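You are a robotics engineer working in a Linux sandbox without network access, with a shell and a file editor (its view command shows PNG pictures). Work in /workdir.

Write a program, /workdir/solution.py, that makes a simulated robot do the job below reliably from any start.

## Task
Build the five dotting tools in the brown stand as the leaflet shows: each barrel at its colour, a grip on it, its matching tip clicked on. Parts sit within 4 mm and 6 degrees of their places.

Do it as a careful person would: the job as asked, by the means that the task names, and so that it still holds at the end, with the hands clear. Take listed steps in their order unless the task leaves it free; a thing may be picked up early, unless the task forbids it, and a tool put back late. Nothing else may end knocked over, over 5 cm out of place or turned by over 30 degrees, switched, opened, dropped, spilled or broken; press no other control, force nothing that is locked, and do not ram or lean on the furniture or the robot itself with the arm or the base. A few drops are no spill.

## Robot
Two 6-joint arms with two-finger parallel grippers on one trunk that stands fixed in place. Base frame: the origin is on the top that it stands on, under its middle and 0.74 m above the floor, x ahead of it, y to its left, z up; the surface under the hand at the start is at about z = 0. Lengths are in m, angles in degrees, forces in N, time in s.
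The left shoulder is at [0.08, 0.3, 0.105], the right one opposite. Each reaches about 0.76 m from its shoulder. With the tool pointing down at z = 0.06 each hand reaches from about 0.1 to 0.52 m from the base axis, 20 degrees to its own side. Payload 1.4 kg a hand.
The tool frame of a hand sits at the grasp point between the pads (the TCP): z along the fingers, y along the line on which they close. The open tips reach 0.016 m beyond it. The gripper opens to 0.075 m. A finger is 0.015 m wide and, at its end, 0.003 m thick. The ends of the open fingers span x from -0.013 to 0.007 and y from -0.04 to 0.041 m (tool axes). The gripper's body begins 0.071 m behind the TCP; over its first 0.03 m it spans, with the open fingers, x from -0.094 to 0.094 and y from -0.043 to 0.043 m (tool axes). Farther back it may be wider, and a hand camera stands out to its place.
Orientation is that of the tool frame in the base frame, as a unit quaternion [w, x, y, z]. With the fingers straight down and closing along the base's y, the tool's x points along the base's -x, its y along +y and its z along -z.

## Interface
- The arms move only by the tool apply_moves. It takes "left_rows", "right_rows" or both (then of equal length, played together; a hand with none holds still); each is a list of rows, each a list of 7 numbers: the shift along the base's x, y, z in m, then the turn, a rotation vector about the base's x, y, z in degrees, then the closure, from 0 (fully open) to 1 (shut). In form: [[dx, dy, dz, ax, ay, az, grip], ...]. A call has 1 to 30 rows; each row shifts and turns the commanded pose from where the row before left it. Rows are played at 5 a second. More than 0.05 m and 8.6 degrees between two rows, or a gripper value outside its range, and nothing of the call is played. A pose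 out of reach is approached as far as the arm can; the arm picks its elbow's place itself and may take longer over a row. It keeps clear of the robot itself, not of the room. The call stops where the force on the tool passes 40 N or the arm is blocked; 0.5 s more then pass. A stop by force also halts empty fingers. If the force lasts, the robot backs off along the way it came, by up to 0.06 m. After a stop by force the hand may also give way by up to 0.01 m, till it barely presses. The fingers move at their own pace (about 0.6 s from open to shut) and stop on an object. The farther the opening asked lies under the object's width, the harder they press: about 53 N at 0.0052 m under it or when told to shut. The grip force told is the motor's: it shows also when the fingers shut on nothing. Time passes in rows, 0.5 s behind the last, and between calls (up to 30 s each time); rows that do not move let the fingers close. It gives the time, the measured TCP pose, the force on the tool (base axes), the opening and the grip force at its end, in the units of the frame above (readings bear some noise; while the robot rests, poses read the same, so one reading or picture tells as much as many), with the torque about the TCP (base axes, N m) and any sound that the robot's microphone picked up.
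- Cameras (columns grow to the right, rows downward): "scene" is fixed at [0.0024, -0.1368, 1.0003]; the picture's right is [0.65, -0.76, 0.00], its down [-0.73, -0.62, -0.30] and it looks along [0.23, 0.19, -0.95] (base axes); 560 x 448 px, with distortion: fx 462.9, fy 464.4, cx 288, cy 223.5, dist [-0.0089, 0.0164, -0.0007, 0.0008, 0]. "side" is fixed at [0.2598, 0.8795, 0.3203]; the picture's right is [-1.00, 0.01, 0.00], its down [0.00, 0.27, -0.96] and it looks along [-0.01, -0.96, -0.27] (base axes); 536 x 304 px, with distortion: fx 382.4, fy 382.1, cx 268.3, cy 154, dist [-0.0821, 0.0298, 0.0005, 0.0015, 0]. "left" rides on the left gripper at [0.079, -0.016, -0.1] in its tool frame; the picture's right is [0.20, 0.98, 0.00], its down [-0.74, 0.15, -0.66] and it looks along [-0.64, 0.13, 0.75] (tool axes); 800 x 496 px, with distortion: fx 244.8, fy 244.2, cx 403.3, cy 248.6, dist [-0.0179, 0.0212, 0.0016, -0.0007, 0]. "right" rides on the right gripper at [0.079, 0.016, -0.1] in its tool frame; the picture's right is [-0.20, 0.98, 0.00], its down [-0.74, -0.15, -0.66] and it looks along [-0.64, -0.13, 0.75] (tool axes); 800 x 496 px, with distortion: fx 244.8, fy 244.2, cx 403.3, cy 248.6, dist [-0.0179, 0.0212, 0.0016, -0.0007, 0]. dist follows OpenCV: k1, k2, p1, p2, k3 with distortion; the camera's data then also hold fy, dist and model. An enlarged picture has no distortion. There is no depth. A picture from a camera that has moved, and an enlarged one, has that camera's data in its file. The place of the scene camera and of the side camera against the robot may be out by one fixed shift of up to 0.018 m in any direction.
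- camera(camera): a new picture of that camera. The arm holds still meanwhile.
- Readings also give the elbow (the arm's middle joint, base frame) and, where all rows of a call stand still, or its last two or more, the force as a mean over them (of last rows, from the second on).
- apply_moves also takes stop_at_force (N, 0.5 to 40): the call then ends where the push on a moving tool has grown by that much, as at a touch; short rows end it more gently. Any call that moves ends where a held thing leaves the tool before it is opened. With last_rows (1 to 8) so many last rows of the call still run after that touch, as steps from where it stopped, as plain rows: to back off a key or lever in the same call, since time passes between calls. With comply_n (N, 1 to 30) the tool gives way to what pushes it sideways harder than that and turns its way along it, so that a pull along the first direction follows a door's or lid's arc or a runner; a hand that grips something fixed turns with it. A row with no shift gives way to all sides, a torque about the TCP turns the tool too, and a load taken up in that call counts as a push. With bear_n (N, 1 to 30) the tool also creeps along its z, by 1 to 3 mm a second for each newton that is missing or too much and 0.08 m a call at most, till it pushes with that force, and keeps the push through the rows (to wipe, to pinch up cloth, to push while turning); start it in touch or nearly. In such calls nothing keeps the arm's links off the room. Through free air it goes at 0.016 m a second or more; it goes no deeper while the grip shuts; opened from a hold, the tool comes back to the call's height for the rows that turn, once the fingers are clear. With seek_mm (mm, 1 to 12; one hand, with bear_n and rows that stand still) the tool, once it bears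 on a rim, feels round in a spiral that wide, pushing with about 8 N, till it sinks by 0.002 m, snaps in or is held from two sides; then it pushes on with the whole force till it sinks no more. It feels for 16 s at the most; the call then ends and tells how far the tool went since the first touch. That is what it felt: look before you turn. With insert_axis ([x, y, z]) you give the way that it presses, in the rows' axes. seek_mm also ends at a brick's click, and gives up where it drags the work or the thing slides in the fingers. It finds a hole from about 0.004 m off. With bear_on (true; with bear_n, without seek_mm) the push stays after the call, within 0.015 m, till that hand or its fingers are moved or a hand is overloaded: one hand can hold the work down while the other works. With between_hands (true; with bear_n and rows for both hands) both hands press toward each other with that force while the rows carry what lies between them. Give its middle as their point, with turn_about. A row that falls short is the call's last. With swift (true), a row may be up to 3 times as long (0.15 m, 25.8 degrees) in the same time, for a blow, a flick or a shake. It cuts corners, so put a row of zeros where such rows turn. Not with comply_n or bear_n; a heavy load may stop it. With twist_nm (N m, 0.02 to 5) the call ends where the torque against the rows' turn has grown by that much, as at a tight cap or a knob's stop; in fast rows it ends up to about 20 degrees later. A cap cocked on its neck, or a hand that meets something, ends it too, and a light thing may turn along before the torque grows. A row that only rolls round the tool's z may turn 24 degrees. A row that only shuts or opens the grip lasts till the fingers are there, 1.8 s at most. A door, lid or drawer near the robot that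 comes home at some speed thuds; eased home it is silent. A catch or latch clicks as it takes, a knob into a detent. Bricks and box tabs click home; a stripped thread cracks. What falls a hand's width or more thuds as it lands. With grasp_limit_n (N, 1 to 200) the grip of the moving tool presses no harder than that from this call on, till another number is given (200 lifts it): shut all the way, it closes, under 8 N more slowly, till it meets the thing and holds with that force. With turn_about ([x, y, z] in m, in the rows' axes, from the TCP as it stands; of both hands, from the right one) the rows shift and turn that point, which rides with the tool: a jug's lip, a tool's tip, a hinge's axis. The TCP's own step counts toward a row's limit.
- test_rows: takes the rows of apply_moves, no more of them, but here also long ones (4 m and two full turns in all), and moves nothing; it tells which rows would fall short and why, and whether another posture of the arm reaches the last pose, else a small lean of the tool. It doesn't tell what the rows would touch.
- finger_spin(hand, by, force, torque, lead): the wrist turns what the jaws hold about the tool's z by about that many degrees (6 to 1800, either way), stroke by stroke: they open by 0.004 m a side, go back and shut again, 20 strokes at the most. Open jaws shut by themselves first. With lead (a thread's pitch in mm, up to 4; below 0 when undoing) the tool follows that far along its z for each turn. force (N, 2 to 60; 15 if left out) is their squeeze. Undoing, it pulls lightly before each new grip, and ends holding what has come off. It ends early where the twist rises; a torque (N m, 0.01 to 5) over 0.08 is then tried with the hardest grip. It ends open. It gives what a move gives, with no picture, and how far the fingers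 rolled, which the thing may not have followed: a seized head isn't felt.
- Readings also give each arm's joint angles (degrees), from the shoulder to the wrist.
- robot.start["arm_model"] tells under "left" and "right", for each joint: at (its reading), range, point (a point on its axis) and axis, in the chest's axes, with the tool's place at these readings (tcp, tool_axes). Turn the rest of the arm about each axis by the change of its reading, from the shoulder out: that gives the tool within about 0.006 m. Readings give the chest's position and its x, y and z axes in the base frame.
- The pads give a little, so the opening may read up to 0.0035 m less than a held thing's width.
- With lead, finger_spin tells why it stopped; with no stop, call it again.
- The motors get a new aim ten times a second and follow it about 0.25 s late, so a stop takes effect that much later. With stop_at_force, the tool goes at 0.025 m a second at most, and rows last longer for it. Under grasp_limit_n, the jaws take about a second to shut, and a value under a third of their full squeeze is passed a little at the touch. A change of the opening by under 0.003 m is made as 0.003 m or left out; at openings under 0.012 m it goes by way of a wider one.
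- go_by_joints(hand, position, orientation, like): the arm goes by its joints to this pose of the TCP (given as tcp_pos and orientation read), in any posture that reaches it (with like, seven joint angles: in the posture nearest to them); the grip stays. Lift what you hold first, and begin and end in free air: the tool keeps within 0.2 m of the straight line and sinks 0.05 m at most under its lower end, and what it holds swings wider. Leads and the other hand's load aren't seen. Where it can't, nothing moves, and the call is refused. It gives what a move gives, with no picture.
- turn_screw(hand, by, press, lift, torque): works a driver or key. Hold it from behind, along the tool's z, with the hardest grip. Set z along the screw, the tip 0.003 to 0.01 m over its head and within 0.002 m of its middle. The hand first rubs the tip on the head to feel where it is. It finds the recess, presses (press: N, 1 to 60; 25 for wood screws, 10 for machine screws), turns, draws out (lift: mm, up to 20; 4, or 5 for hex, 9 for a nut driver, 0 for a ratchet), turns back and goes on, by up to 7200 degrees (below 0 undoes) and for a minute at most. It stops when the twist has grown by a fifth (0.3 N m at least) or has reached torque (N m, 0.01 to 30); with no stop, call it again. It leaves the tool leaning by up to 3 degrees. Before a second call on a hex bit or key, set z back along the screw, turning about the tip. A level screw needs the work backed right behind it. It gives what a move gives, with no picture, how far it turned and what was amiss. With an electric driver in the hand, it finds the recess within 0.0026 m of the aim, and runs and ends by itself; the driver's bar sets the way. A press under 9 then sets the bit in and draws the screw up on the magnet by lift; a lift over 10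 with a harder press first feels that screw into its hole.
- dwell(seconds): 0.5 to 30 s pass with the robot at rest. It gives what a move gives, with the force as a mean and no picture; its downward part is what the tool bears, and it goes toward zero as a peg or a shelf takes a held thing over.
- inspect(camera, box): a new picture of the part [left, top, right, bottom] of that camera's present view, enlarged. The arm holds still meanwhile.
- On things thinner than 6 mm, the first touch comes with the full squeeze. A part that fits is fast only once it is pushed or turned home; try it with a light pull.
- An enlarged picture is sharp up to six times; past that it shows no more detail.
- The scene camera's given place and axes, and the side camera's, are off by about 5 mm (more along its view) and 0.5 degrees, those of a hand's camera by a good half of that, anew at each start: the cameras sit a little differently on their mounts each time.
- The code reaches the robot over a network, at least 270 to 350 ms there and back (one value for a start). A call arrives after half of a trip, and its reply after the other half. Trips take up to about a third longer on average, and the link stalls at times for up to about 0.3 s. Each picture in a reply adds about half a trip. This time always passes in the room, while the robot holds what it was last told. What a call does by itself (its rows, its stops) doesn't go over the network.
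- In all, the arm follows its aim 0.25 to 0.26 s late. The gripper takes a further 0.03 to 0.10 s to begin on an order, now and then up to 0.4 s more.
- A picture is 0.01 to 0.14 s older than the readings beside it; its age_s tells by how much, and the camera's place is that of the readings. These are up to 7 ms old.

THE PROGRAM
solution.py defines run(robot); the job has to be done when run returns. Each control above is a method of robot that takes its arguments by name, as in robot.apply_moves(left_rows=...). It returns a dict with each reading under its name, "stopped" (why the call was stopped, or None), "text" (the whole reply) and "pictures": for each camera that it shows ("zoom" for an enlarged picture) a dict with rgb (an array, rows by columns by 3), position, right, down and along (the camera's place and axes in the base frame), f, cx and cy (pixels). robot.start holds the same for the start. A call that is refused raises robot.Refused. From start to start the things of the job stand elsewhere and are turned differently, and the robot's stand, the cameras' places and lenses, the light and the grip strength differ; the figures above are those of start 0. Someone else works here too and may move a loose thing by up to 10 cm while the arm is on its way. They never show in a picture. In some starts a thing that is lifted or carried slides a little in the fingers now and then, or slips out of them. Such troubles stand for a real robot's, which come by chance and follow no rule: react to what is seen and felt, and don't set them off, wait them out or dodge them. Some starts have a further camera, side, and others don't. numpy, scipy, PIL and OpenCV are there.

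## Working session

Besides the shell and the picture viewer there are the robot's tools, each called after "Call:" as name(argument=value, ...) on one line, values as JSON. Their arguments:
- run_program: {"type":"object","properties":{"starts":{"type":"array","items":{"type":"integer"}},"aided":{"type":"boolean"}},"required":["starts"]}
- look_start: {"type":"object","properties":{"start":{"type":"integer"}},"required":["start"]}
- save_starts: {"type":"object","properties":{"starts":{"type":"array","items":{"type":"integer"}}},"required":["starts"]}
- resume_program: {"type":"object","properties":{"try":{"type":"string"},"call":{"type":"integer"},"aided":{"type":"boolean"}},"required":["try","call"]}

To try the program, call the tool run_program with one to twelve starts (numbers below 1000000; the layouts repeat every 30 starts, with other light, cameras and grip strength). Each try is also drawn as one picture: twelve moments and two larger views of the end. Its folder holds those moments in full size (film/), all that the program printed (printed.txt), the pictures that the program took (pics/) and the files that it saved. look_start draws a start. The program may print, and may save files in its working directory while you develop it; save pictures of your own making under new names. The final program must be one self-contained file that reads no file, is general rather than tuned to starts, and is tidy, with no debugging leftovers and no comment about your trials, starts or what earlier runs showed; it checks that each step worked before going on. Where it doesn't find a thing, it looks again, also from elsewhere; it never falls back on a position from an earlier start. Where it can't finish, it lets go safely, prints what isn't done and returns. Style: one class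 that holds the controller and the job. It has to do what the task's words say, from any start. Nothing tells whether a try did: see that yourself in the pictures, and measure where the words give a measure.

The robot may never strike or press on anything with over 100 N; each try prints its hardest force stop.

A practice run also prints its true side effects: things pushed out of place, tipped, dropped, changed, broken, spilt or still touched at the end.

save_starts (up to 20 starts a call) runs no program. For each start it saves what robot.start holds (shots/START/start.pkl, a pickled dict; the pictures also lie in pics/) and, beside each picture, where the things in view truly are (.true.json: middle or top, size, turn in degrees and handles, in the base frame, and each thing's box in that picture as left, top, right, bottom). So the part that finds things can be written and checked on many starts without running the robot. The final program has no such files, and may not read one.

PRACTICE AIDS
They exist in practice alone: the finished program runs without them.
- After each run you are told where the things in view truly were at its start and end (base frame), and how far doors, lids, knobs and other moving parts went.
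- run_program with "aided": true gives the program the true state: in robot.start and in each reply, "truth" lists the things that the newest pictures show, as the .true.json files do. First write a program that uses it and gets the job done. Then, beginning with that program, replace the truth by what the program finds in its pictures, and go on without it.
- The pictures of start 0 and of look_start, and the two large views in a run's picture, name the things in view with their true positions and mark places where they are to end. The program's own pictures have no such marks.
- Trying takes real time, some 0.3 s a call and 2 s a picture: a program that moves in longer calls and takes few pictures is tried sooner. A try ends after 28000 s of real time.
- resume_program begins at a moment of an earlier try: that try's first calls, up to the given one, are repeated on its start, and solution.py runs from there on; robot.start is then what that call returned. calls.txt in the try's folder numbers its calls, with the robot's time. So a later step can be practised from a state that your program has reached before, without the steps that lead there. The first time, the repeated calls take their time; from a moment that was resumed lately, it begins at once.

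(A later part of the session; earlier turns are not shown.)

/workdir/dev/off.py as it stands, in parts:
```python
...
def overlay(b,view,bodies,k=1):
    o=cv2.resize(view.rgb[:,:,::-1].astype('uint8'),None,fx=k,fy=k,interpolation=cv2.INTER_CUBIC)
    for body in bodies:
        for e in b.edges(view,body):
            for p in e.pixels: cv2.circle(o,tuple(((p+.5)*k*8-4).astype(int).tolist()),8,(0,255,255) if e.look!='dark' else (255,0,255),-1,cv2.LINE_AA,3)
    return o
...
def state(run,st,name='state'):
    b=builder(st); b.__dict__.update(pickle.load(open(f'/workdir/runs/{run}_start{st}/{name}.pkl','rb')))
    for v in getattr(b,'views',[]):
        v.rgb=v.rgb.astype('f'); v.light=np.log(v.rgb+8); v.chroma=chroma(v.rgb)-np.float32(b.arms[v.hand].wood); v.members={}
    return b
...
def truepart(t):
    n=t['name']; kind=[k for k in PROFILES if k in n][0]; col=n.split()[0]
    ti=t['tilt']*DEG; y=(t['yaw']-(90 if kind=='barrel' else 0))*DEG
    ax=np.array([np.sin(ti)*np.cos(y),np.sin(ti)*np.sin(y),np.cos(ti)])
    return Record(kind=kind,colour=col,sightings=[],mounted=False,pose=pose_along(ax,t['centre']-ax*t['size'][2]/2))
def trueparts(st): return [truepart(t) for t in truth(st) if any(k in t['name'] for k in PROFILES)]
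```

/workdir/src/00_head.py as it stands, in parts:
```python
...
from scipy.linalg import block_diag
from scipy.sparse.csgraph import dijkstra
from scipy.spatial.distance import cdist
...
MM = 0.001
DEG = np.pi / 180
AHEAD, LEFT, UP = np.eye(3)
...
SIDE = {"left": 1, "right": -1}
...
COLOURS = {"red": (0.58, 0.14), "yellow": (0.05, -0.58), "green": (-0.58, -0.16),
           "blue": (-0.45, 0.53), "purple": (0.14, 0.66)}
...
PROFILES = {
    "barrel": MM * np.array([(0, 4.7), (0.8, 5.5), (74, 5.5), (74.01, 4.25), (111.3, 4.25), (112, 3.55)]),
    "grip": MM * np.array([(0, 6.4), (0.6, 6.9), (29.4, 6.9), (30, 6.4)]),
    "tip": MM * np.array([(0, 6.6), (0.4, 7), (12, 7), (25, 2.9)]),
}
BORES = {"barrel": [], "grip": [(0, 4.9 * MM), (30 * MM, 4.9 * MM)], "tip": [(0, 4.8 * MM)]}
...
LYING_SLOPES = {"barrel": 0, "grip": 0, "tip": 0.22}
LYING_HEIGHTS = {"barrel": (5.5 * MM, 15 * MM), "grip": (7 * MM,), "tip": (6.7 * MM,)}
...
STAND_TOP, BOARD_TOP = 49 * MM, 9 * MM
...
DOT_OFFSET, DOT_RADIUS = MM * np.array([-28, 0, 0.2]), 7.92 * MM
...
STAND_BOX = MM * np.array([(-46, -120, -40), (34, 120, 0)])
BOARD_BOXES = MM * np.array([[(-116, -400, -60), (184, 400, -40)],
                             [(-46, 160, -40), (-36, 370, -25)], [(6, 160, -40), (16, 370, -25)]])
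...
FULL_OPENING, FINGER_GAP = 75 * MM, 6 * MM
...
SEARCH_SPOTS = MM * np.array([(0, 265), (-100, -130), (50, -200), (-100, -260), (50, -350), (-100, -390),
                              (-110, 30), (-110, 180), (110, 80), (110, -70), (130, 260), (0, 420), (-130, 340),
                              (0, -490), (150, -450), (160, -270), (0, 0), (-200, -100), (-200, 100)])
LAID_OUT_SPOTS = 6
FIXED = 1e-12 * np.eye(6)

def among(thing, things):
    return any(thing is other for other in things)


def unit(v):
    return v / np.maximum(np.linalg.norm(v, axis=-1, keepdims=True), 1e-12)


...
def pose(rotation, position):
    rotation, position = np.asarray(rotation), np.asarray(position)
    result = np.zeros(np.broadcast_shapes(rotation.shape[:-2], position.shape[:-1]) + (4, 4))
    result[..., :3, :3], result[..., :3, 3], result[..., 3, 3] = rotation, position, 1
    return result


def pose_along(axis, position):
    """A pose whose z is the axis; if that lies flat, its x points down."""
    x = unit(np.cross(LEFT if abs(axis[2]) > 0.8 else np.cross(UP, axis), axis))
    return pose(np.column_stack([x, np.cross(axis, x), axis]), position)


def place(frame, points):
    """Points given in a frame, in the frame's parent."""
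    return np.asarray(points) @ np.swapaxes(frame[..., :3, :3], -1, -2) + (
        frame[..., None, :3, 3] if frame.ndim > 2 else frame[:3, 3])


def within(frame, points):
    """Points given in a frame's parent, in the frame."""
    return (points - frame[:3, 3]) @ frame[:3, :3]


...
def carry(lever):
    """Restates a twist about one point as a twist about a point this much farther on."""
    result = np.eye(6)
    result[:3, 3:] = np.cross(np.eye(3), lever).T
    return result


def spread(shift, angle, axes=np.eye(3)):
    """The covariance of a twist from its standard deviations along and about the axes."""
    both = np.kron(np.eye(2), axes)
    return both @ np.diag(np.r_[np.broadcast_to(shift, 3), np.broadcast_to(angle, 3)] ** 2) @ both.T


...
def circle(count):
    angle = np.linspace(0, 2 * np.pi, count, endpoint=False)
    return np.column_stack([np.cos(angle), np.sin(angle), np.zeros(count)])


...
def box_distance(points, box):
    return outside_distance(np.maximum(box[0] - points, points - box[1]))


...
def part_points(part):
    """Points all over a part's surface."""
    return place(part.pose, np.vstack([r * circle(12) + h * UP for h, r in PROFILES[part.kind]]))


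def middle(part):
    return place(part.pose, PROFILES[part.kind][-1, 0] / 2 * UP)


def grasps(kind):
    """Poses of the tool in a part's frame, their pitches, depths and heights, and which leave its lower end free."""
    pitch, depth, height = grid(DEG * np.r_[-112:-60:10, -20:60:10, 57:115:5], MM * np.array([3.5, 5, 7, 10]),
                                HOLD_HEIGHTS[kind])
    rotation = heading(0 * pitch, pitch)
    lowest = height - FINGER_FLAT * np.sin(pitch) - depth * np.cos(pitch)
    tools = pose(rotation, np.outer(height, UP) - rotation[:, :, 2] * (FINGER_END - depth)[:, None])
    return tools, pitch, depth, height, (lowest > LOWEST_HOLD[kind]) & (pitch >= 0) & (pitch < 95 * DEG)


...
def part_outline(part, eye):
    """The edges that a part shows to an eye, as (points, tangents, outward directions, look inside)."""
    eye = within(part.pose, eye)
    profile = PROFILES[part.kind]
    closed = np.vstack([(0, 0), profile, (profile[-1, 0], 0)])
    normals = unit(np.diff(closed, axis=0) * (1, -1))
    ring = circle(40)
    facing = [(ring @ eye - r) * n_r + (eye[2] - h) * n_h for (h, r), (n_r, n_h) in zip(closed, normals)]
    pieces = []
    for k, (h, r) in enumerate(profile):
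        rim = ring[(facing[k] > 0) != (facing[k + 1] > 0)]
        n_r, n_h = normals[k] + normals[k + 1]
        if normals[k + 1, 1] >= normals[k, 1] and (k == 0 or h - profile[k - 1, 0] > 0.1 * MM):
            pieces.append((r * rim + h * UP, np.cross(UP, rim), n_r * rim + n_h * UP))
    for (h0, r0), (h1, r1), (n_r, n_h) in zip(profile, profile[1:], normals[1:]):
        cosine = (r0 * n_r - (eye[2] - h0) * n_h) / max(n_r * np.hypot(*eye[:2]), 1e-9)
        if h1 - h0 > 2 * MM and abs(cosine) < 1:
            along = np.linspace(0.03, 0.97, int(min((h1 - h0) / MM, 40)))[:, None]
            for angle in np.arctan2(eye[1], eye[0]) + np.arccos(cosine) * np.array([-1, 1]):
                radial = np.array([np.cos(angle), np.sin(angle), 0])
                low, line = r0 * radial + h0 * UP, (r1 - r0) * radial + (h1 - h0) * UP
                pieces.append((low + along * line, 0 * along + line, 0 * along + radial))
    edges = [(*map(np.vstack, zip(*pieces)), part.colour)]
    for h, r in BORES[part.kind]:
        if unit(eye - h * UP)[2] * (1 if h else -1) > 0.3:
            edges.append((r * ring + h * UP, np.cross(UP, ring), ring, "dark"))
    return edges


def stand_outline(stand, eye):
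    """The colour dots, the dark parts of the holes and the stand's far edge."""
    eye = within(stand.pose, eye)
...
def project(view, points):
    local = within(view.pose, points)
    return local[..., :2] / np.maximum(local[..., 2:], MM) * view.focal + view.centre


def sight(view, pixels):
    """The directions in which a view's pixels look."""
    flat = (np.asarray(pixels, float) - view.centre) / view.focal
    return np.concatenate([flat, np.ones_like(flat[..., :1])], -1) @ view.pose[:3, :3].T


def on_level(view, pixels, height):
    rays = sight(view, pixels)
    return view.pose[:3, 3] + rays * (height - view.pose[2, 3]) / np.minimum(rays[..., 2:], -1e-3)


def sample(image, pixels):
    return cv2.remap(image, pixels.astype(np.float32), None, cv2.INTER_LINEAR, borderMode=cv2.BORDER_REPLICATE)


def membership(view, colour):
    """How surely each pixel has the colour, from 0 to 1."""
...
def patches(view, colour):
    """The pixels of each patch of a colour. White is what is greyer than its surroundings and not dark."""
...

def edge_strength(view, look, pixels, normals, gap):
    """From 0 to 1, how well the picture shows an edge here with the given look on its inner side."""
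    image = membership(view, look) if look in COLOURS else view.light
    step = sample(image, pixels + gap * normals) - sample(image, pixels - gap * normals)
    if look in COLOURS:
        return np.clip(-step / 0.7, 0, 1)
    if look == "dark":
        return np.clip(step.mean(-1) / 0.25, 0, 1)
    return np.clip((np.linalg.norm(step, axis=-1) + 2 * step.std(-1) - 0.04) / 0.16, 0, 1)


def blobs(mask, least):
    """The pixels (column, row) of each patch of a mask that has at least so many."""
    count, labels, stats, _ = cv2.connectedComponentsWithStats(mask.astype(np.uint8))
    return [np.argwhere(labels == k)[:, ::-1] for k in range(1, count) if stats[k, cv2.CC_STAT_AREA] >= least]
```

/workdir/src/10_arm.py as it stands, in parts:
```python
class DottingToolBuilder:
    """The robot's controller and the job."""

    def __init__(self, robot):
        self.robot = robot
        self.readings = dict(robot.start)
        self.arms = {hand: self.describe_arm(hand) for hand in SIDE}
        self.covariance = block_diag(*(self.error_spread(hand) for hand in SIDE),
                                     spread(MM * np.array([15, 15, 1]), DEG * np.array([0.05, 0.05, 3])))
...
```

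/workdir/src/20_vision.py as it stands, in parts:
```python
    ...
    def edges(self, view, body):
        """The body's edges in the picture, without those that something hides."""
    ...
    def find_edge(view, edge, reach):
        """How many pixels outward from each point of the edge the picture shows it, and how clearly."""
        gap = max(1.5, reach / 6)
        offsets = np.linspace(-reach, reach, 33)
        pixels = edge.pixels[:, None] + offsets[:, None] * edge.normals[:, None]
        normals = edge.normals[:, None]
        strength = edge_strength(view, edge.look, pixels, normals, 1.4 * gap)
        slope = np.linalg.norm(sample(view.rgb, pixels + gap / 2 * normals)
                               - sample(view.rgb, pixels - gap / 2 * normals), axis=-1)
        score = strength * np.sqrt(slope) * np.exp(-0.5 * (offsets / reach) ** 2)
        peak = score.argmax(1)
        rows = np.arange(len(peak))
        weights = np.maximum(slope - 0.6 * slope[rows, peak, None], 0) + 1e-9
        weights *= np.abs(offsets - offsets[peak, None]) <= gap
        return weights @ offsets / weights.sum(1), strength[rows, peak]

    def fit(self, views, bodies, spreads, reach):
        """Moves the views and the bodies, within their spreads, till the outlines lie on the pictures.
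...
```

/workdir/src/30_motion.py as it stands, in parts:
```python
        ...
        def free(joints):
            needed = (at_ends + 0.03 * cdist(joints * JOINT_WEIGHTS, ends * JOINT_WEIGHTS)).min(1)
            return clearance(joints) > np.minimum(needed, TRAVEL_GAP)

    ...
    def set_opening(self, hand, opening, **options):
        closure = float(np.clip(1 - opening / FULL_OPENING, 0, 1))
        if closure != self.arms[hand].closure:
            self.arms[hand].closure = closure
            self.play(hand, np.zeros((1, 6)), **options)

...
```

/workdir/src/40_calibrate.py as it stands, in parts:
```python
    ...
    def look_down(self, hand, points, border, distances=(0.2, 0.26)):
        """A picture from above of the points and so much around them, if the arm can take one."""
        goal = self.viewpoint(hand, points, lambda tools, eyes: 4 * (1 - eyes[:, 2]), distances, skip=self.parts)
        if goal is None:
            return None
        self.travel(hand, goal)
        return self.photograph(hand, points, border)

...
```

```bash
cd /workdir && python3 - <<'E'
import re
p='src/00_head.py'; s=open(p).read()
s=s.replace('''    for h, r in BORES[part.kind]:
        if unit(eye - h * UP)[2] * (1 if h else -1) > 0.3:
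            edges.append((r * ring + h * UP, np.cross(UP, ring), ring, "dark"))
    return edges
''','''    for h, r in BORES[part.kind]:
        if unit(eye - h * UP)[2] * (1 if h else -1) > 0.3:
            edges.append((r * ring + h * UP, np.cross(UP, ring), ring, "dark"))
            if part.kind == "grip" and part.pose[2, 2] * (1 if h else -1) > 0.7:
                near = ring[ring @ eye > profile[0, 1]]
                edges.append((profile[0, 1] * near + h * UP, np.cross(UP, near), near, "white"))
    return edges
''')
s=s.replace('''"grip": MM * np.array([(0, 6.4), (0.6, 6.9), (29.4, 6.9), (30, 6.4)]),''','''"grip": MM * np.array([(0, 6.9), (30, 6.9)]),''')
open(p,'w').write(s)
E
cat > src/50_parts.py <<'E'

    # ----- Finding the parts -----

    def level_at(self, point):
        """The height of what a loose part would rest on there, and the distance to the edge of that."""
        for frame, box in ((self.stand.pose, STAND_BOX), (self.board, BOARD_BOXES[0])):
            outside = box_distance(within(frame, point)[:2], box[:, :2])
            if outside < 0:
                return frame[2, 3] + box[1, 2], -outside
        return self.board[2, 3] - STAND_TOP, outside

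    def guesses(self, view, kind, colour, pixels):
        """The ways of resting that would best give a patch of the picture."""
        patch = cv2.convexHull(np.float32(pixels))
        centre = (pixels.mean(0) + patch[:, 0].mean(0) + pixels.min(0) + pixels.max(0)) / 4
        level = self.level_at(on_level(view, centre, self.stand.pose[2, 3] + 7 * MM))[0]
        if level < self.stand.pose[2, 3] - 5 * MM:
            level = self.level_at(on_level(view, centre, BOARD_TOP + 7 * MM))[0]
        length = PROFILES[kind][-1, 0]
        bore = enclosed(pixels) if kind == "grip" else []
        if len(bore) > 0.06 * len(pixels):
            foot = on_level(view, bore.mean(0), level + length) - length * UP
            return [new_part(kind, colour, UP, foot)]
        stances = [(UP, length / 2)] + [(unit(flat - LYING_SLOPES[kind] * UP), height)
                                        for flat in circle(72 if kind == "barrel" else 24)
                                        for height in LYING_HEIGHTS[kind]]
        rated = []
        for axis, height in stances:
            part = new_part(kind, colour, axis, on_level(view, centre, level + height) - length / 2 * axis)
            shape = silhouette(view, part)
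            shared = cv2.intersectConvexConvex(shape, patch)[0]
            rated.append((shared / (cv2.contourArea(shape) + cv2.contourArea(patch) - shared), part))
        chosen = []
        for overlap, part in sorted(rated, key=lambda pair: -pair[0]):
            alike = [part.pose[:3, 2] @ other.pose[:3, 2] for other in chosen]
            if overlap > 0.45 and len(chosen) < 3 and all((abs(a) if kind == "grip" else a) < 0.8 for a in alike):
                chosen.append(part)
        return chosen

    def measure(self, part, view, reach):
        """Fits a resting part to a picture. Returns the share of its outline that the picture bears out."""
        on_edge = self.level_at(middle(part))[1] < 20 * MM
        lean = 0.3 if abs(part.pose[2, 2]) > 0.99 else 8 if on_edge else 2
        lever = carry(part.pose[:3, 3] - middle(part))
        doubt = spread(MM * np.array([8, 8, 4 if on_edge else 1.2]), DEG * np.array([lean, lean, 15]))
        view.spread = FIXED
        support = self.fit([view], [part], [lever @ doubt @ lever.T], reach)[0, 0]
        shown = sum(len(edge.points) for edge in self.edges(view, part))
        whole = sum(len(edge[0]) for edge in part_outline(part, view.pose[:3, 3]))
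        return support * min(1, shown / whole / 0.7)

    def detect(self, view):
        """Brings what is known of the loose parts up to date with a picture."""
        dots = place(self.stand.pose, [hole + DOT_OFFSET for hole in self.stand.holes.values()])
        known = [part for part in self.parts if self.is_loose(part)]
        self.parts = [part for part in self.parts if not self.is_loose(part)]
        taken = [(part.kind, part.colour) for part in self.parts if part.kind != "grip"]
        found = []
        for colour in (*COLOURS, "white"):
            kinds = [kind for kind in PROFILES if (kind == "grip") == (colour == "white") and (kind, colour) not in taken]
            for pixels in patches(view, colour):
                spot = on_level(view, pixels.mean(0), dots[0, 2])
                if np.linalg.norm(dots - spot, axis=1).min() > 4 * MM and within(self.board, spot)[0] < 0.25:
                    found += [part for kind in kinds for part in self.guesses(view, kind, colour, pixels)]
        for part in found:
            part.quality = self.measure(part, view, 5 * MM)
        for part in sorted(found, key=lambda part: -part.quality):
            centre = project(view, middle(part))
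            covered = [cv2.pointPolygonTest(silhouette(view, other), centre, False) > 0 for other in self.parts]
            if part.quality > LEAST_QUALITY and not any(covered) and not any(same(part, other) for other in self.parts):
                self.parts.append(part)
        for part in known:
            twins = [other for other in self.parts if same(part, other)]
            if twins and twins[0].quality < part.quality - 0.1 and same_place(part, twins[0]):
                twins[0].pose, twins[0].quality = part.pose, part.quality
            self.parts += [] if twins else [part]

    def is_loose(self, part):
        return not part.seat and not among(part, [arm.held for arm in self.arms.values()])

    def loose_parts(self, kind, colour):
        return [part for part in self.parts
                if self.is_loose(part) and part.kind == kind and part.colour in (colour, "white")]

    def forget(self, part):
        self.parts = [other for other in self.parts if other is not part]

    def scan(self, spot, radius=0.1):
        """Looks for parts around a spot with the nearer hand that is free."""
        points = spot * (1, 1, 0) + BOARD_TOP * UP + radius * circle(6)
        for hand in sorted(self.arms, key=lambda hand: -SIDE[hand] * (spot[1] - 0.02)):
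            if not self.arms[hand].held:
                self.set_opening(hand, FULL_OPENING)
                view = self.look_down(hand, points, 35 * MM)
                if view:
                    return self.detect(view)

    def search(self, kind, colour, near):
        """The loose parts that can serve; if none is known, looks near a point and then everywhere."""
        spots = place(self.board, np.pad(SEARCH_SPOTS, ((0, 0), (0, 1))))
        spots = [near, *sorted(spots, key=lambda spot: np.linalg.norm(spot - near))]
        for spot in spots:
            if self.loose_parts(kind, colour):
                break
            self.scan(spot + np.r_[self.random.uniform(-0.02, 0.02, 2), 0])
        return self.loose_parts(kind, colour)
E
python3 - <<'E'
p='/workdir/src/00_head.py'; s=open(p).read()
s=s.replace('''def grasps(kind):''','''def new_part(kind, colour, axis, position):
    """A part; its seat is the colour of the tool that it has been built into."""
    return Record(kind=kind, colour=colour, pose=pose_along(axis, position), quality=0, seat=None)


def same_place(part, other):
    return np.linalg.norm(middle(part) - middle(other)) < 12 * MM


def same(part, other):
    """Whether two findings must be of one part: there is but one barrel and one tip of each colour."""
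    return same_place(part, other) or part.kind != "grip" and (part.kind, part.colour) == (other.kind, other.colour)


def grasps(kind):''')
s=s.replace('''def sight(view, pixels):''','''def silhouette(view, part):
    return cv2.convexHull(np.float32(project(view, part_points(part))))


def sight(view, pixels):''')
s=s.replace('''class DottingToolBuilder:''','''def enclosed(pixels):
    """The pixels of the holes in a patch."""
    corner = pixels.min(0)
    mask = np.zeros(np.ptp(pixels, axis=0) + 1, bool)
    mask[tuple((pixels - corner).T)] = True
    return np.argwhere(binary_fill_holes(mask) & ~mask) + corner


class DottingToolBuilder:''')
s=s.replace("from scipy.sparse.csgraph","from scipy.ndimage import binary_fill_holes\nfrom scipy.sparse.csgraph")
s=s.replace("FIXED = 1e-12","LEAST_QUALITY = 0.6\nFIXED = 1e-12")
open(p,'w').write(s)
E
cd dev && sed -i 's/mounted=False/seat=None/' off.py && cat > d2.py <<'E'
from off import *
for st in (0,19,5,6,20):
    b=state('011',st); b.board=b.stand.pose; t=time.time()
    for v in b.views: b.detect(v)
    T=trueparts(st); print(st,len(b.parts),len(T),round(time.time()-t,1), np.array([p.quality for p in b.parts if p.kind=='grip']))
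    for p in b.parts:
        q=min(T,key=lambda q:np.linalg.norm(middle(q)-middle(p)))
        d=(middle(p)-middle(q))*1000; an=np.degrees(np.arccos(np.clip(p.pose[:3,2]@q.pose[:3,2],-1,1)))
        if np.abs(d).max()>3.5 or an>4 or p.quality<.7 or (p.kind)!=(q.kind): print('  ',p.kind,p.colour,round(p.quality,2),middle(p)*1000,d,round(an,1),q.kind,q.colour)
    for q in T:
        if min(np.linalg.norm(middle(q)-middle(p)) for p in b.parts)>.01: print('   missed',q.kind,q.colour,middle(q)*1000)
E
python3 d2.py
```

```text
Traceback (most recent call last):
  File "/workdir/dev/d2.py", line 4, in <module>
    for v in b.views: b.detect(v)
                      ~~~~~~~~^^^
  File "<string>", line 1045, in detect
  File "<string>", line 1001, in guesses
NameError: name 'enclosed' is not defined
```

```bash
cd /workdir && cat >> src/00_head.py <<'E'
def enclosed(pixels):
    """The pixels of the holes in a patch."""
    corner = pixels.min(0)
    mask = np.zeros(np.ptp(pixels, axis=0) + 1, bool)
    mask[tuple((pixels - corner).T)] = True
    return np.argwhere(binary_fill_holes(mask) & ~mask) + corner


E
tail -18 src/00_head.py; cd dev; python3 d2.py
```

```text
        return np.clip(step.mean(-1) / 0.25, 0, 1)
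    return np.clip((np.linalg.norm(step, axis=-1) + 2 * step.std(-1) - 0.04) / 0.16, 0, 1)


def blobs(mask, least):
    """The pixels (column, row) of each patch of a mask that has at least so many."""
    count, labels, stats, _ = cv2.connectedComponentsWithStats(mask.astype(np.uint8))
    return [np.argwhere(labels == k)[:, ::-1] for k in range(1, count) if stats[k, cv2.CC_STAT_AREA] >= least]


def enclosed(pixels):
    """The pixels of the holes in a patch."""
    corner = pixels.min(0)
    mask = np.zeros(np.ptp(pixels, axis=0) + 1, bool)
    mask[tuple((pixels - corner).T)] = True
    return np.argwhere(binary_fill_holes(mask) & ~mask) + corner


0 15 15 4.2 [0.95 0.89 0.92 0.99 0.96]
   barrel green 0.89 [315.03 238.59  22.24] [-3.97 -0.41 -1.76] 1.2 barrel green
   barrel purple 0.86 [315.15 280.38  22.49] [-3.85 -0.62 -1.51] 1.0 barrel purple
   barrel red 0.86 [315.26 322.23  22.83] [-3.74 -0.77 -1.17] 1.1 barrel red
   barrel blue 0.82 [315.62 365.6   17.99] [-3.38  0.6  -6.01] 1.6 barrel blue
   tip green 1.0 [ 229.12 -336.4    14.08] [-4.23 -0.26 -1.27] 3.6 tip green
   tip red 1.0 [ 229.74 -257.92   14.63] [-6.01 -0.01 -0.83] 1.1 tip red
   grip white 0.95 [ 341.71 -245.3    22.53] [-6.29  1.7  -1.47] 0.2 grip white
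   grip white 0.89 [ 365.   -357.      3.17] [-5.    1.   -3.83] 89.0 grip white
   tip yellow 1.0 [ 213.68 -125.58   15.2 ] [-4.69 -0.77 -0.26] 0.2 tip yellow
   tip blue 0.92 [ 177.3  -144.36    4.99] [-13.46  -3.62  -1.34] 80.1 tip blue
   missed tip blue [ 190.76 -140.74    6.34]
19 14 15 4.1 [0.94 0.92 0.83 0.99 0.95]
   barrel yellow 0.83 [267.75 510.84  16.97] [-1.25  3.84 -7.03] 2.7 barrel yellow
   barrel blue 0.81 [264.62 467.28  16.87] [-4.38  2.28 -7.13] 0.5 barrel blue
   grip white 0.94 [ 282.76 -242.07   20.86] [ 3.76 -3.07 -3.14] 0.3 grip white
   tip blue 0.99 [155.55 -72.92  11.22] [-4.13 -1.6  -4.12] 2.9 tip blue
   missed barrel green [269. 339.  24.]
5 14 15 4.3 [0.97 0.94 0.87 1.   0.94]
   barrel yellow 0.81 [265.81 409.23  16.71] [-3.19  2.23 -7.29] 1.8 barrel yellow
   barrel purple 0.77 [265.51 279.36  19.39] [-3.49 -1.64 -4.61] 2.4 barrel purple
   barrel red 0.77 [265.76 322.24  19.16] [-3.24 -0.76 -4.84] 2.3 barrel red
   barrel blue 0.67 [261.18 366.35  15.58] [-7.82  1.35 -8.42] 1.7 barrel blue
   tip red 1.0 [ 169.47 -236.08   14.94] [-6.81 -4.31 -0.52] 39.3 tip red
   grip white 0.87 [ 349.45 -186.19   23.38] [-3.55 -0.19 -0.62] 0.0 grip white
   tip yellow 0.94 [ 129.86 -101.68    5.98] [-4.92 -0.47 -2.23] 25.5 tip yellow
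   missed barrel blue [269. 365.  24.]
   missed tip blue [ 233. -163.   22.]
6 15 15 4.2 [0.92 0.91 0.9  0.9  0.97]
   barrel purple 0.93 [316.46 181.16  18.61] [-2.54  0.16 -5.39] 1.5 barrel purple
   barrel blue 0.82 [316.49 266.46  18.43] [-2.51  1.46 -5.57] 1.7 barrel blue
   tip green 0.98 [ 247.87 -451.69    9.08] [-0.63 -6.35  0.64] 92.6 tip green
   tip red 0.91 [ 181.63 -377.56    5.28] [-10.8    2.96  -3.04] 84.5 tip red
   tip purple 0.95 [ 213.59 -282.72   11.55] [-4.28  4.9  -4.75] 5.7 tip purple
   tip blue 1.0 [ 227.14 -239.43   15.17] [-3.52  1.9  -0.17] 2.0 tip blue
   grip white 0.97 [ 381.13 -221.88   23.57] [-3.87  3.12 -0.43] 0.1 grip white
   missed tip red [ 192.43 -380.52    8.32]
20 15 15 4.7 [0.95 0.99 0.93 0.92 0.97]
   barrel blue 0.87 [317.68 415.4   17.35] [-1.32  0.4  -6.65] 1.7 barrel blue
   tip green 1.0 [ 224.88 -237.99   14.72] [-4.23  0.71 -0.63] 1.0 tip green
   tip purple 0.99 [ 230.28 -169.72   14.2 ] [-4.95  1.65 -2.11] 2.3 tip purple
   grip white 0.95 [ 342.86 -195.5    23.15] [-5.14  1.5  -0.85] 0.1 grip white
   tip red 0.67 [ 281.37 -197.43   20.8 ] [-1.63 -0.43 -0.7 ] 0.0 tip red
   tip yellow 0.99 [204.48 -85.67  11.5 ] [-3.68  0.29 -3.97] 0.0 tip yellow
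```

```bash
cd /workdir && python3 - <<'E'
p='/workdir/src/50_parts.py'; s=open(p).read()
s=s.replace("on_edge = self.level_at(middle(part))[1] < 20 * MM","on_edge = part.kind == \"barrel\" or self.level_at(middle(part))[1] < 20 * MM")
open(p,'w').write(s)
E
cd dev; cat > d5.py <<'E'
from off import *
ims=[]
for st,kind,col in ((5,'tip','blue'),(20,'tip','red'),(20,'tip','yellow'),(19,'barrel','green'),(5,'barrel','blue')):
    b=state('011',st); b.board=b.stand.pose
    q=[p for p in trueparts(st) if p.kind==kind and p.colour==col][0]
    for v in b.views:
        c=project(v,middle(q)); s=v.focal/np.linalg.norm(middle(q)-v.pose[:3,3])*(0.024 if kind=='tip' else .08)
        if (c>0).all() and (c<v.size).all():
            b.parts=[]; b.detect(v); ps=[p for p in b.parts if p.colour==col]
            print(st,col,[(p.kind,round(p.quality,2),p.pose[:3,2]) for p in ps])
            k=300/2/s; o=overlay(b,v,ps,k); o=cv2.getRectSubPix(o,(300,300),tuple(((c+.5)*k).tolist())); ims.append(o)
ims+=[0*ims[0]]*(-len(ims)%5)
cv2.imwrite('/workdir/v/a.png',np.vstack([np.hstack(ims[i:i+5]) for i in range(0,len(ims),5)]))
E
python3 d5.py
```

```text
5 blue []
5 blue []
5 blue []
5 blue []
20 red [('tip', np.float64(0.72), array([-0.,  0.,  1.]))]
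20 red [('tip', np.float64(0.67), array([0., 0., 1.]))]
20 red []
20 yellow [('tip', np.float64(0.95), array([-0.34,  0.92, -0.18]))]
20 yellow [('tip', np.float64(0.73), array([-0.36,  0.91, -0.18]))]
20 yellow [('tip', np.float64(0.99), array([-0.33,  0.92, -0.23]))]
19 green []
5 blue [('barrel', np.float64(0.64), array([ 0.99, -0.04,  0.1 ]))]
```

View /workdir/v/a.png

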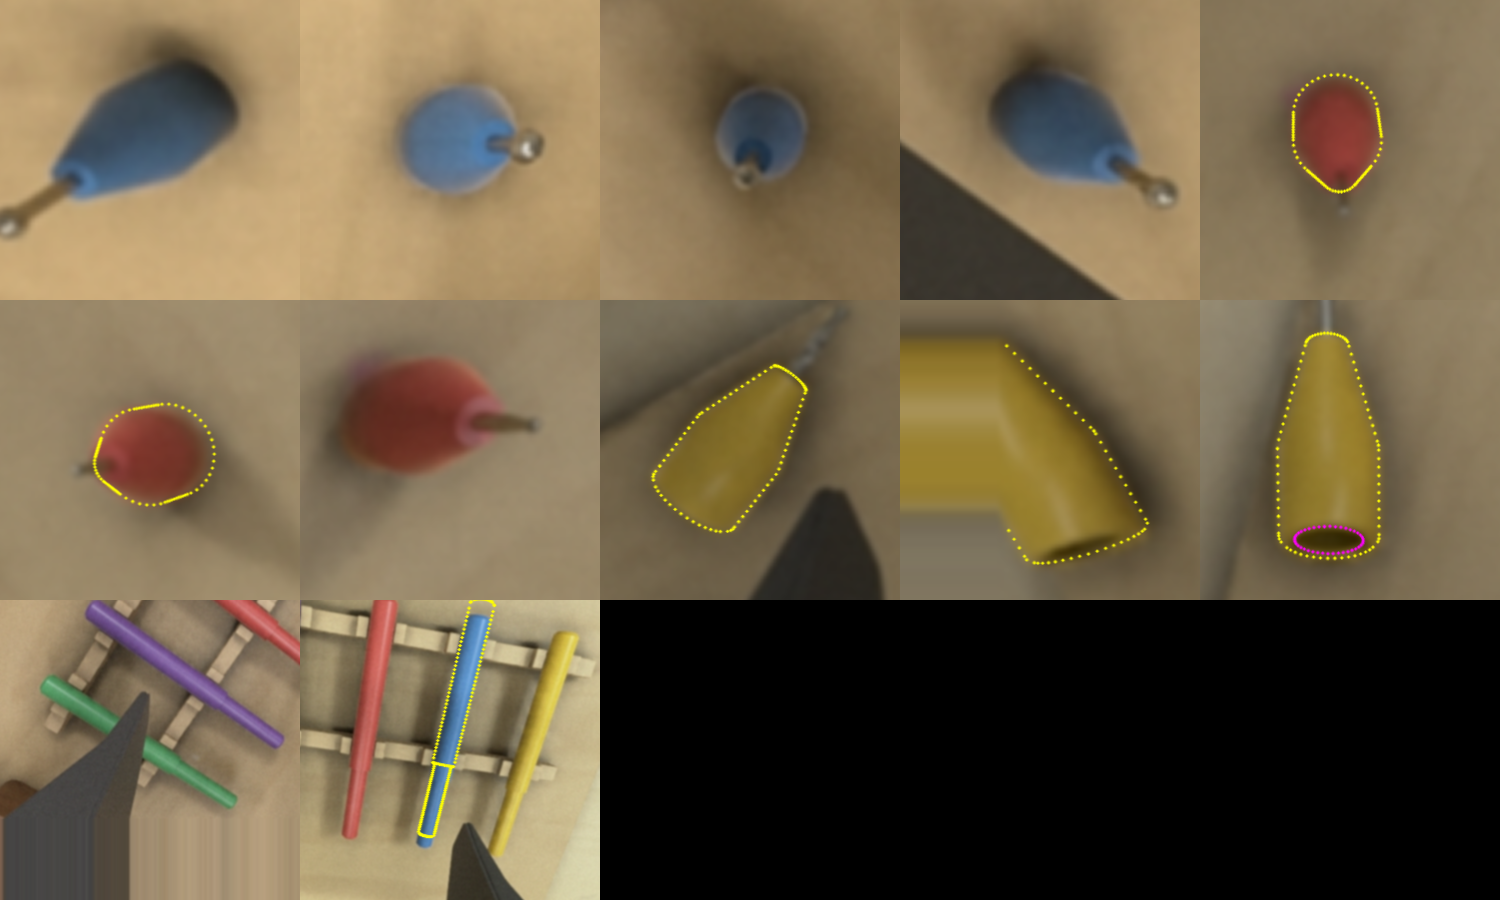

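```bash
cd /workdir/dev; cat > d6.py <<'E'
from off import *
ims=[]
for st,kind,col in ((5,'tip','blue'),(20,'tip','red'),(5,'barrel','blue')):
    b=state('011',st); b.board=b.stand.pose
    q=[p for p in trueparts(st) if p.kind==kind and p.colour==col][0]
    for v in b.views:
        c=project(v,middle(q)); s=v.focal/np.linalg.norm(middle(q)-v.pose[:3,3])*(0.024 if kind=='tip' else .08)
        if (c>0).all() and (c<v.size).all():
            M=np.array([[s/100,0,c[0]-s],[0,s/100,c[1]-s]])
            w=lambda im: cv2.warpAffine(im,M,(200,200),flags=cv2.WARP_INVERSE_MAP|cv2.INTER_LINEAR)
            ch=w(v.chroma); print(st,col,b.arms[v.hand].wood,'centre',ch[100,100],w(v.rgb)[100,100],'bg',ch[10,10],w(v.rgb)[10,10])
            g=lambda a:np.dstack([np.clip(a*255,0,255)]*3)
            ims.append(np.vstack([w(v.rgb)[:,:,::-1],g(w(membership(v,col))),g(ch@unit(np.array(COLOURS[col]))/np.linalg.norm(COLOURS[col])+.2)]).astype('u1'))
cv2.imwrite('/workdir/v/a.png',np.hstack(ims))
E
python3 d6.py
```

```text
5 blue [ 0.14 -0.29] centre [-0.42  0.49] [ 65.04  88.64 110.46] bg [ 0.02 -0.03] [190.25 161.27 115.18]
5 blue [ 0.14 -0.29] centre [-0.43  0.51] [ 85.   116.36 147.34] bg [ 0.02 -0.03] [208.91 177.39 127.23]
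5 blue [ 0.14 -0.29] centre [-0.41  0.49] [39.82 54.66 68.93] bg [0.02 0.01] [147.52 125.53  93.69]
5 blue [ 0.14 -0.29] centre [-0.4   0.47] [ 61.22  82.47 101.11] bg [ 0.04 -0.03] [142.46 117.93  83.46]
20 red [ 0.1  -0.21] centre [0.68 0.09] [146.05  62.36  54.36] bg [ 0.02 -0.05] [133.38 116.81  87.75]
20 red [ 0.1  -0.21] centre [0.65 0.02] [124.03  54.43  43.47] bg [ 0.02 -0.02] [152.93 135.05 105.  ]
20 red [ 0.1  -0.21] centre [ 0.51 -0.03] [118.35  60.26  45.52] bg [0. 0.] [150.56 135.04 107.51]
5 blue [ 0.08 -0.26] centre [-0.48  0.55] [ 85.21 131.78 179.36] bg [0.02 0.  ] [168.49 152.25 115.88]
```

View /workdir/v/a.png

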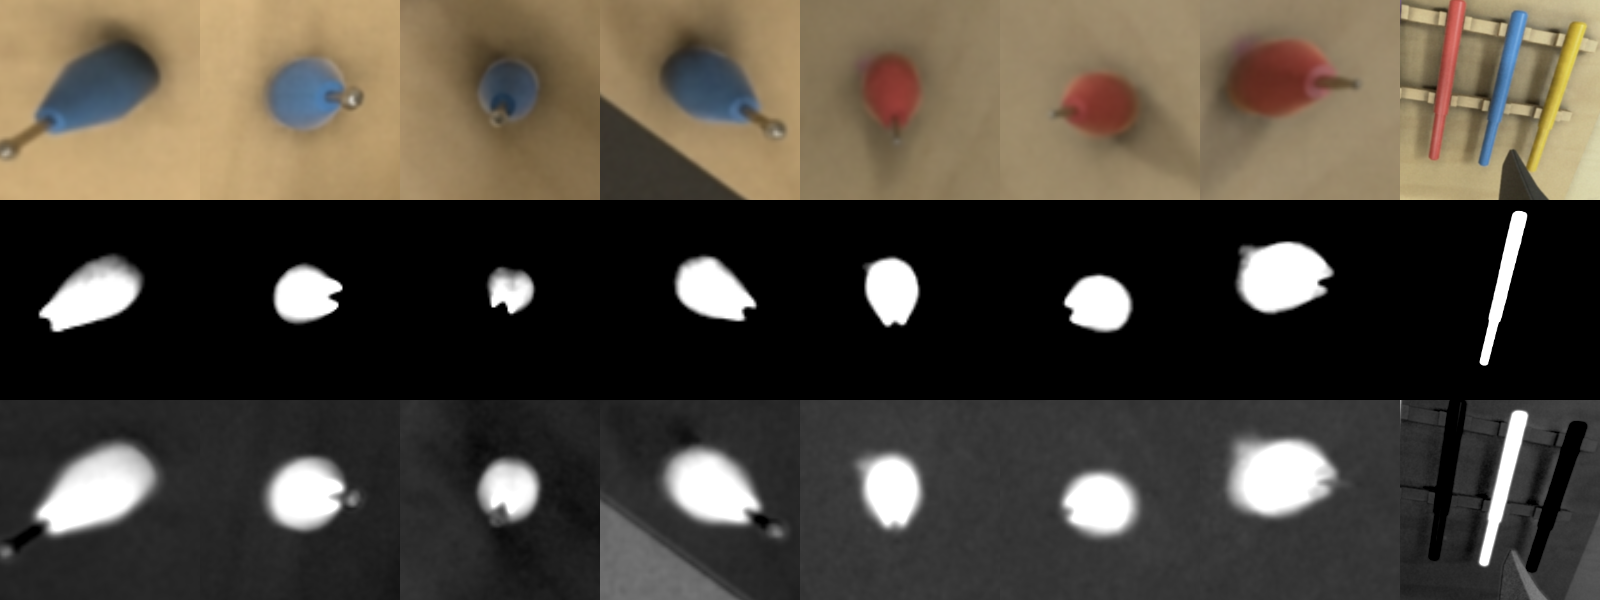

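```bash
cd /workdir && python3 - <<'E'
p='/workdir/src/00_head.py'; s=open(p).read()
a=s.index('def edge_strength'); b=s.index('def blobs')
s=s[:a]+'''def edge_strength(view, look, pixels, normals, gap):
    """From 0 to 1, how well the picture shows an edge here with the given look on its inner side."""
    if look in COLOURS:
        outer, inner = (np.linalg.norm(sample(view.chroma, pixels + side * gap * normals) - COLOURS[look], axis=-1)
                        for side in (1, -1))
        within_colour = np.minimum(3 * sample(membership(view, look), pixels - 2.5 * gap * normals), 1)
        return np.clip((np.minimum(outer, 0.7) - inner) / 0.2, 0, 1) * within_colour
    step = sample(view.light, pixels + gap * normals) - sample(view.light, pixels - gap * normals)
    if look == "dark":
        return np.clip(step.mean(-1) / 0.25, 0, 1)
    return np.clip((np.linalg.norm(step, axis=-1) + 2 * step.std(-1) - 0.04) / 0.16, 0, 1)


'''+s[b:]
open(p,'w').write(s)
p='/workdir/src/20_vision.py'; s=open(p).read()
s=s.replace("strength = edge_strength(view, edge.look, pixels, normals, 1.4 * gap)","strength = edge_strength(view, edge.look, pixels, normals, max(1.4 * gap, 0.45 * MM * edge.scale))")
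open(p,'w').write(s)
p='/workdir/src/50_parts.py'; s=open(p).read()
s=s.replace("centre = (pixels.mean(0) + patch[:, 0].mean(0) + pixels.min(0) + pixels.max(0)) / 4","centre = (pixels.min(0) + pixels.max(0)) / 2")
s=s.replace('''            shape = silhouette(view, part)
''','''            shape = silhouette(view, part)
            drift = np.float32(centre - (shape.min(0) + shape.max(0))[0] / 2)
            part.pose[:3, 3] = on_level(view, centre + drift, level + height) - length / 2 * axis
            shape += drift
''')
open(p,'w').write(s)
E
cd dev; sed -i 's/np.abs(d).max()>3.5 or an>4 or p.quality<.7/np.abs(d).max()>7 or an>4 or p.quality<.85/' d2.py; python3 d2.py
```

```text
0 15 15 5.8 [0.95 0.89 0.92 0.99 0.96]
   grip white 0.89 [ 364.99 -357.      3.17] [-5.01  1.   -3.83] 88.9 grip white
   tip blue 1.0 [ 176.88 -144.32    3.18] [-13.89  -3.58  -3.15] 81.5 tip blue
   missed tip blue [ 190.76 -140.74    6.34]
19 14 15 5.3 [0.94 0.92 0.83 0.99 0.95]
   grip white 0.83 [ 297.23 -148.88   23.37] [-0.77 -1.88 -0.63] 0.1 grip white
   missed barrel green [269. 339.  24.]
5 15 15 5.6 [0.97 0.94 0.87 1.   0.94]
   tip red 1.0 [ 169.46 -236.07   14.93] [-6.83 -4.3  -0.54] 39.3 tip red
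   tip blue 0.73 [ 229.48 -163.21   20.65] [-3.52 -0.21 -1.35] 0.0 tip blue
   tip yellow 0.99 [ 130.1  -101.9     6.47] [-4.68 -0.69 -1.74] 24.2 tip yellow
6 15 15 5.4 [0.92 0.91 0.9  0.9  0.97]
   tip green 0.98 [ 247.87 -451.69    9.06] [-0.63 -6.35  0.63] 92.6 tip green
   tip red 0.92 [ 181.66 -377.61    5.39] [-10.77   2.91  -2.93] 84.7 tip red
   tip purple 0.94 [ 213.6  -282.74   11.56] [-4.27  4.87 -4.74] 5.6 tip purple
   missed tip red [ 192.43 -380.52    8.32]
20 15 15 6.5 [0.95 0.99 0.93 0.92 0.97]
   tip red 0.71 [ 278.34 -196.11   20.16] [-4.66  0.89 -1.34] 0.0 tip red
```

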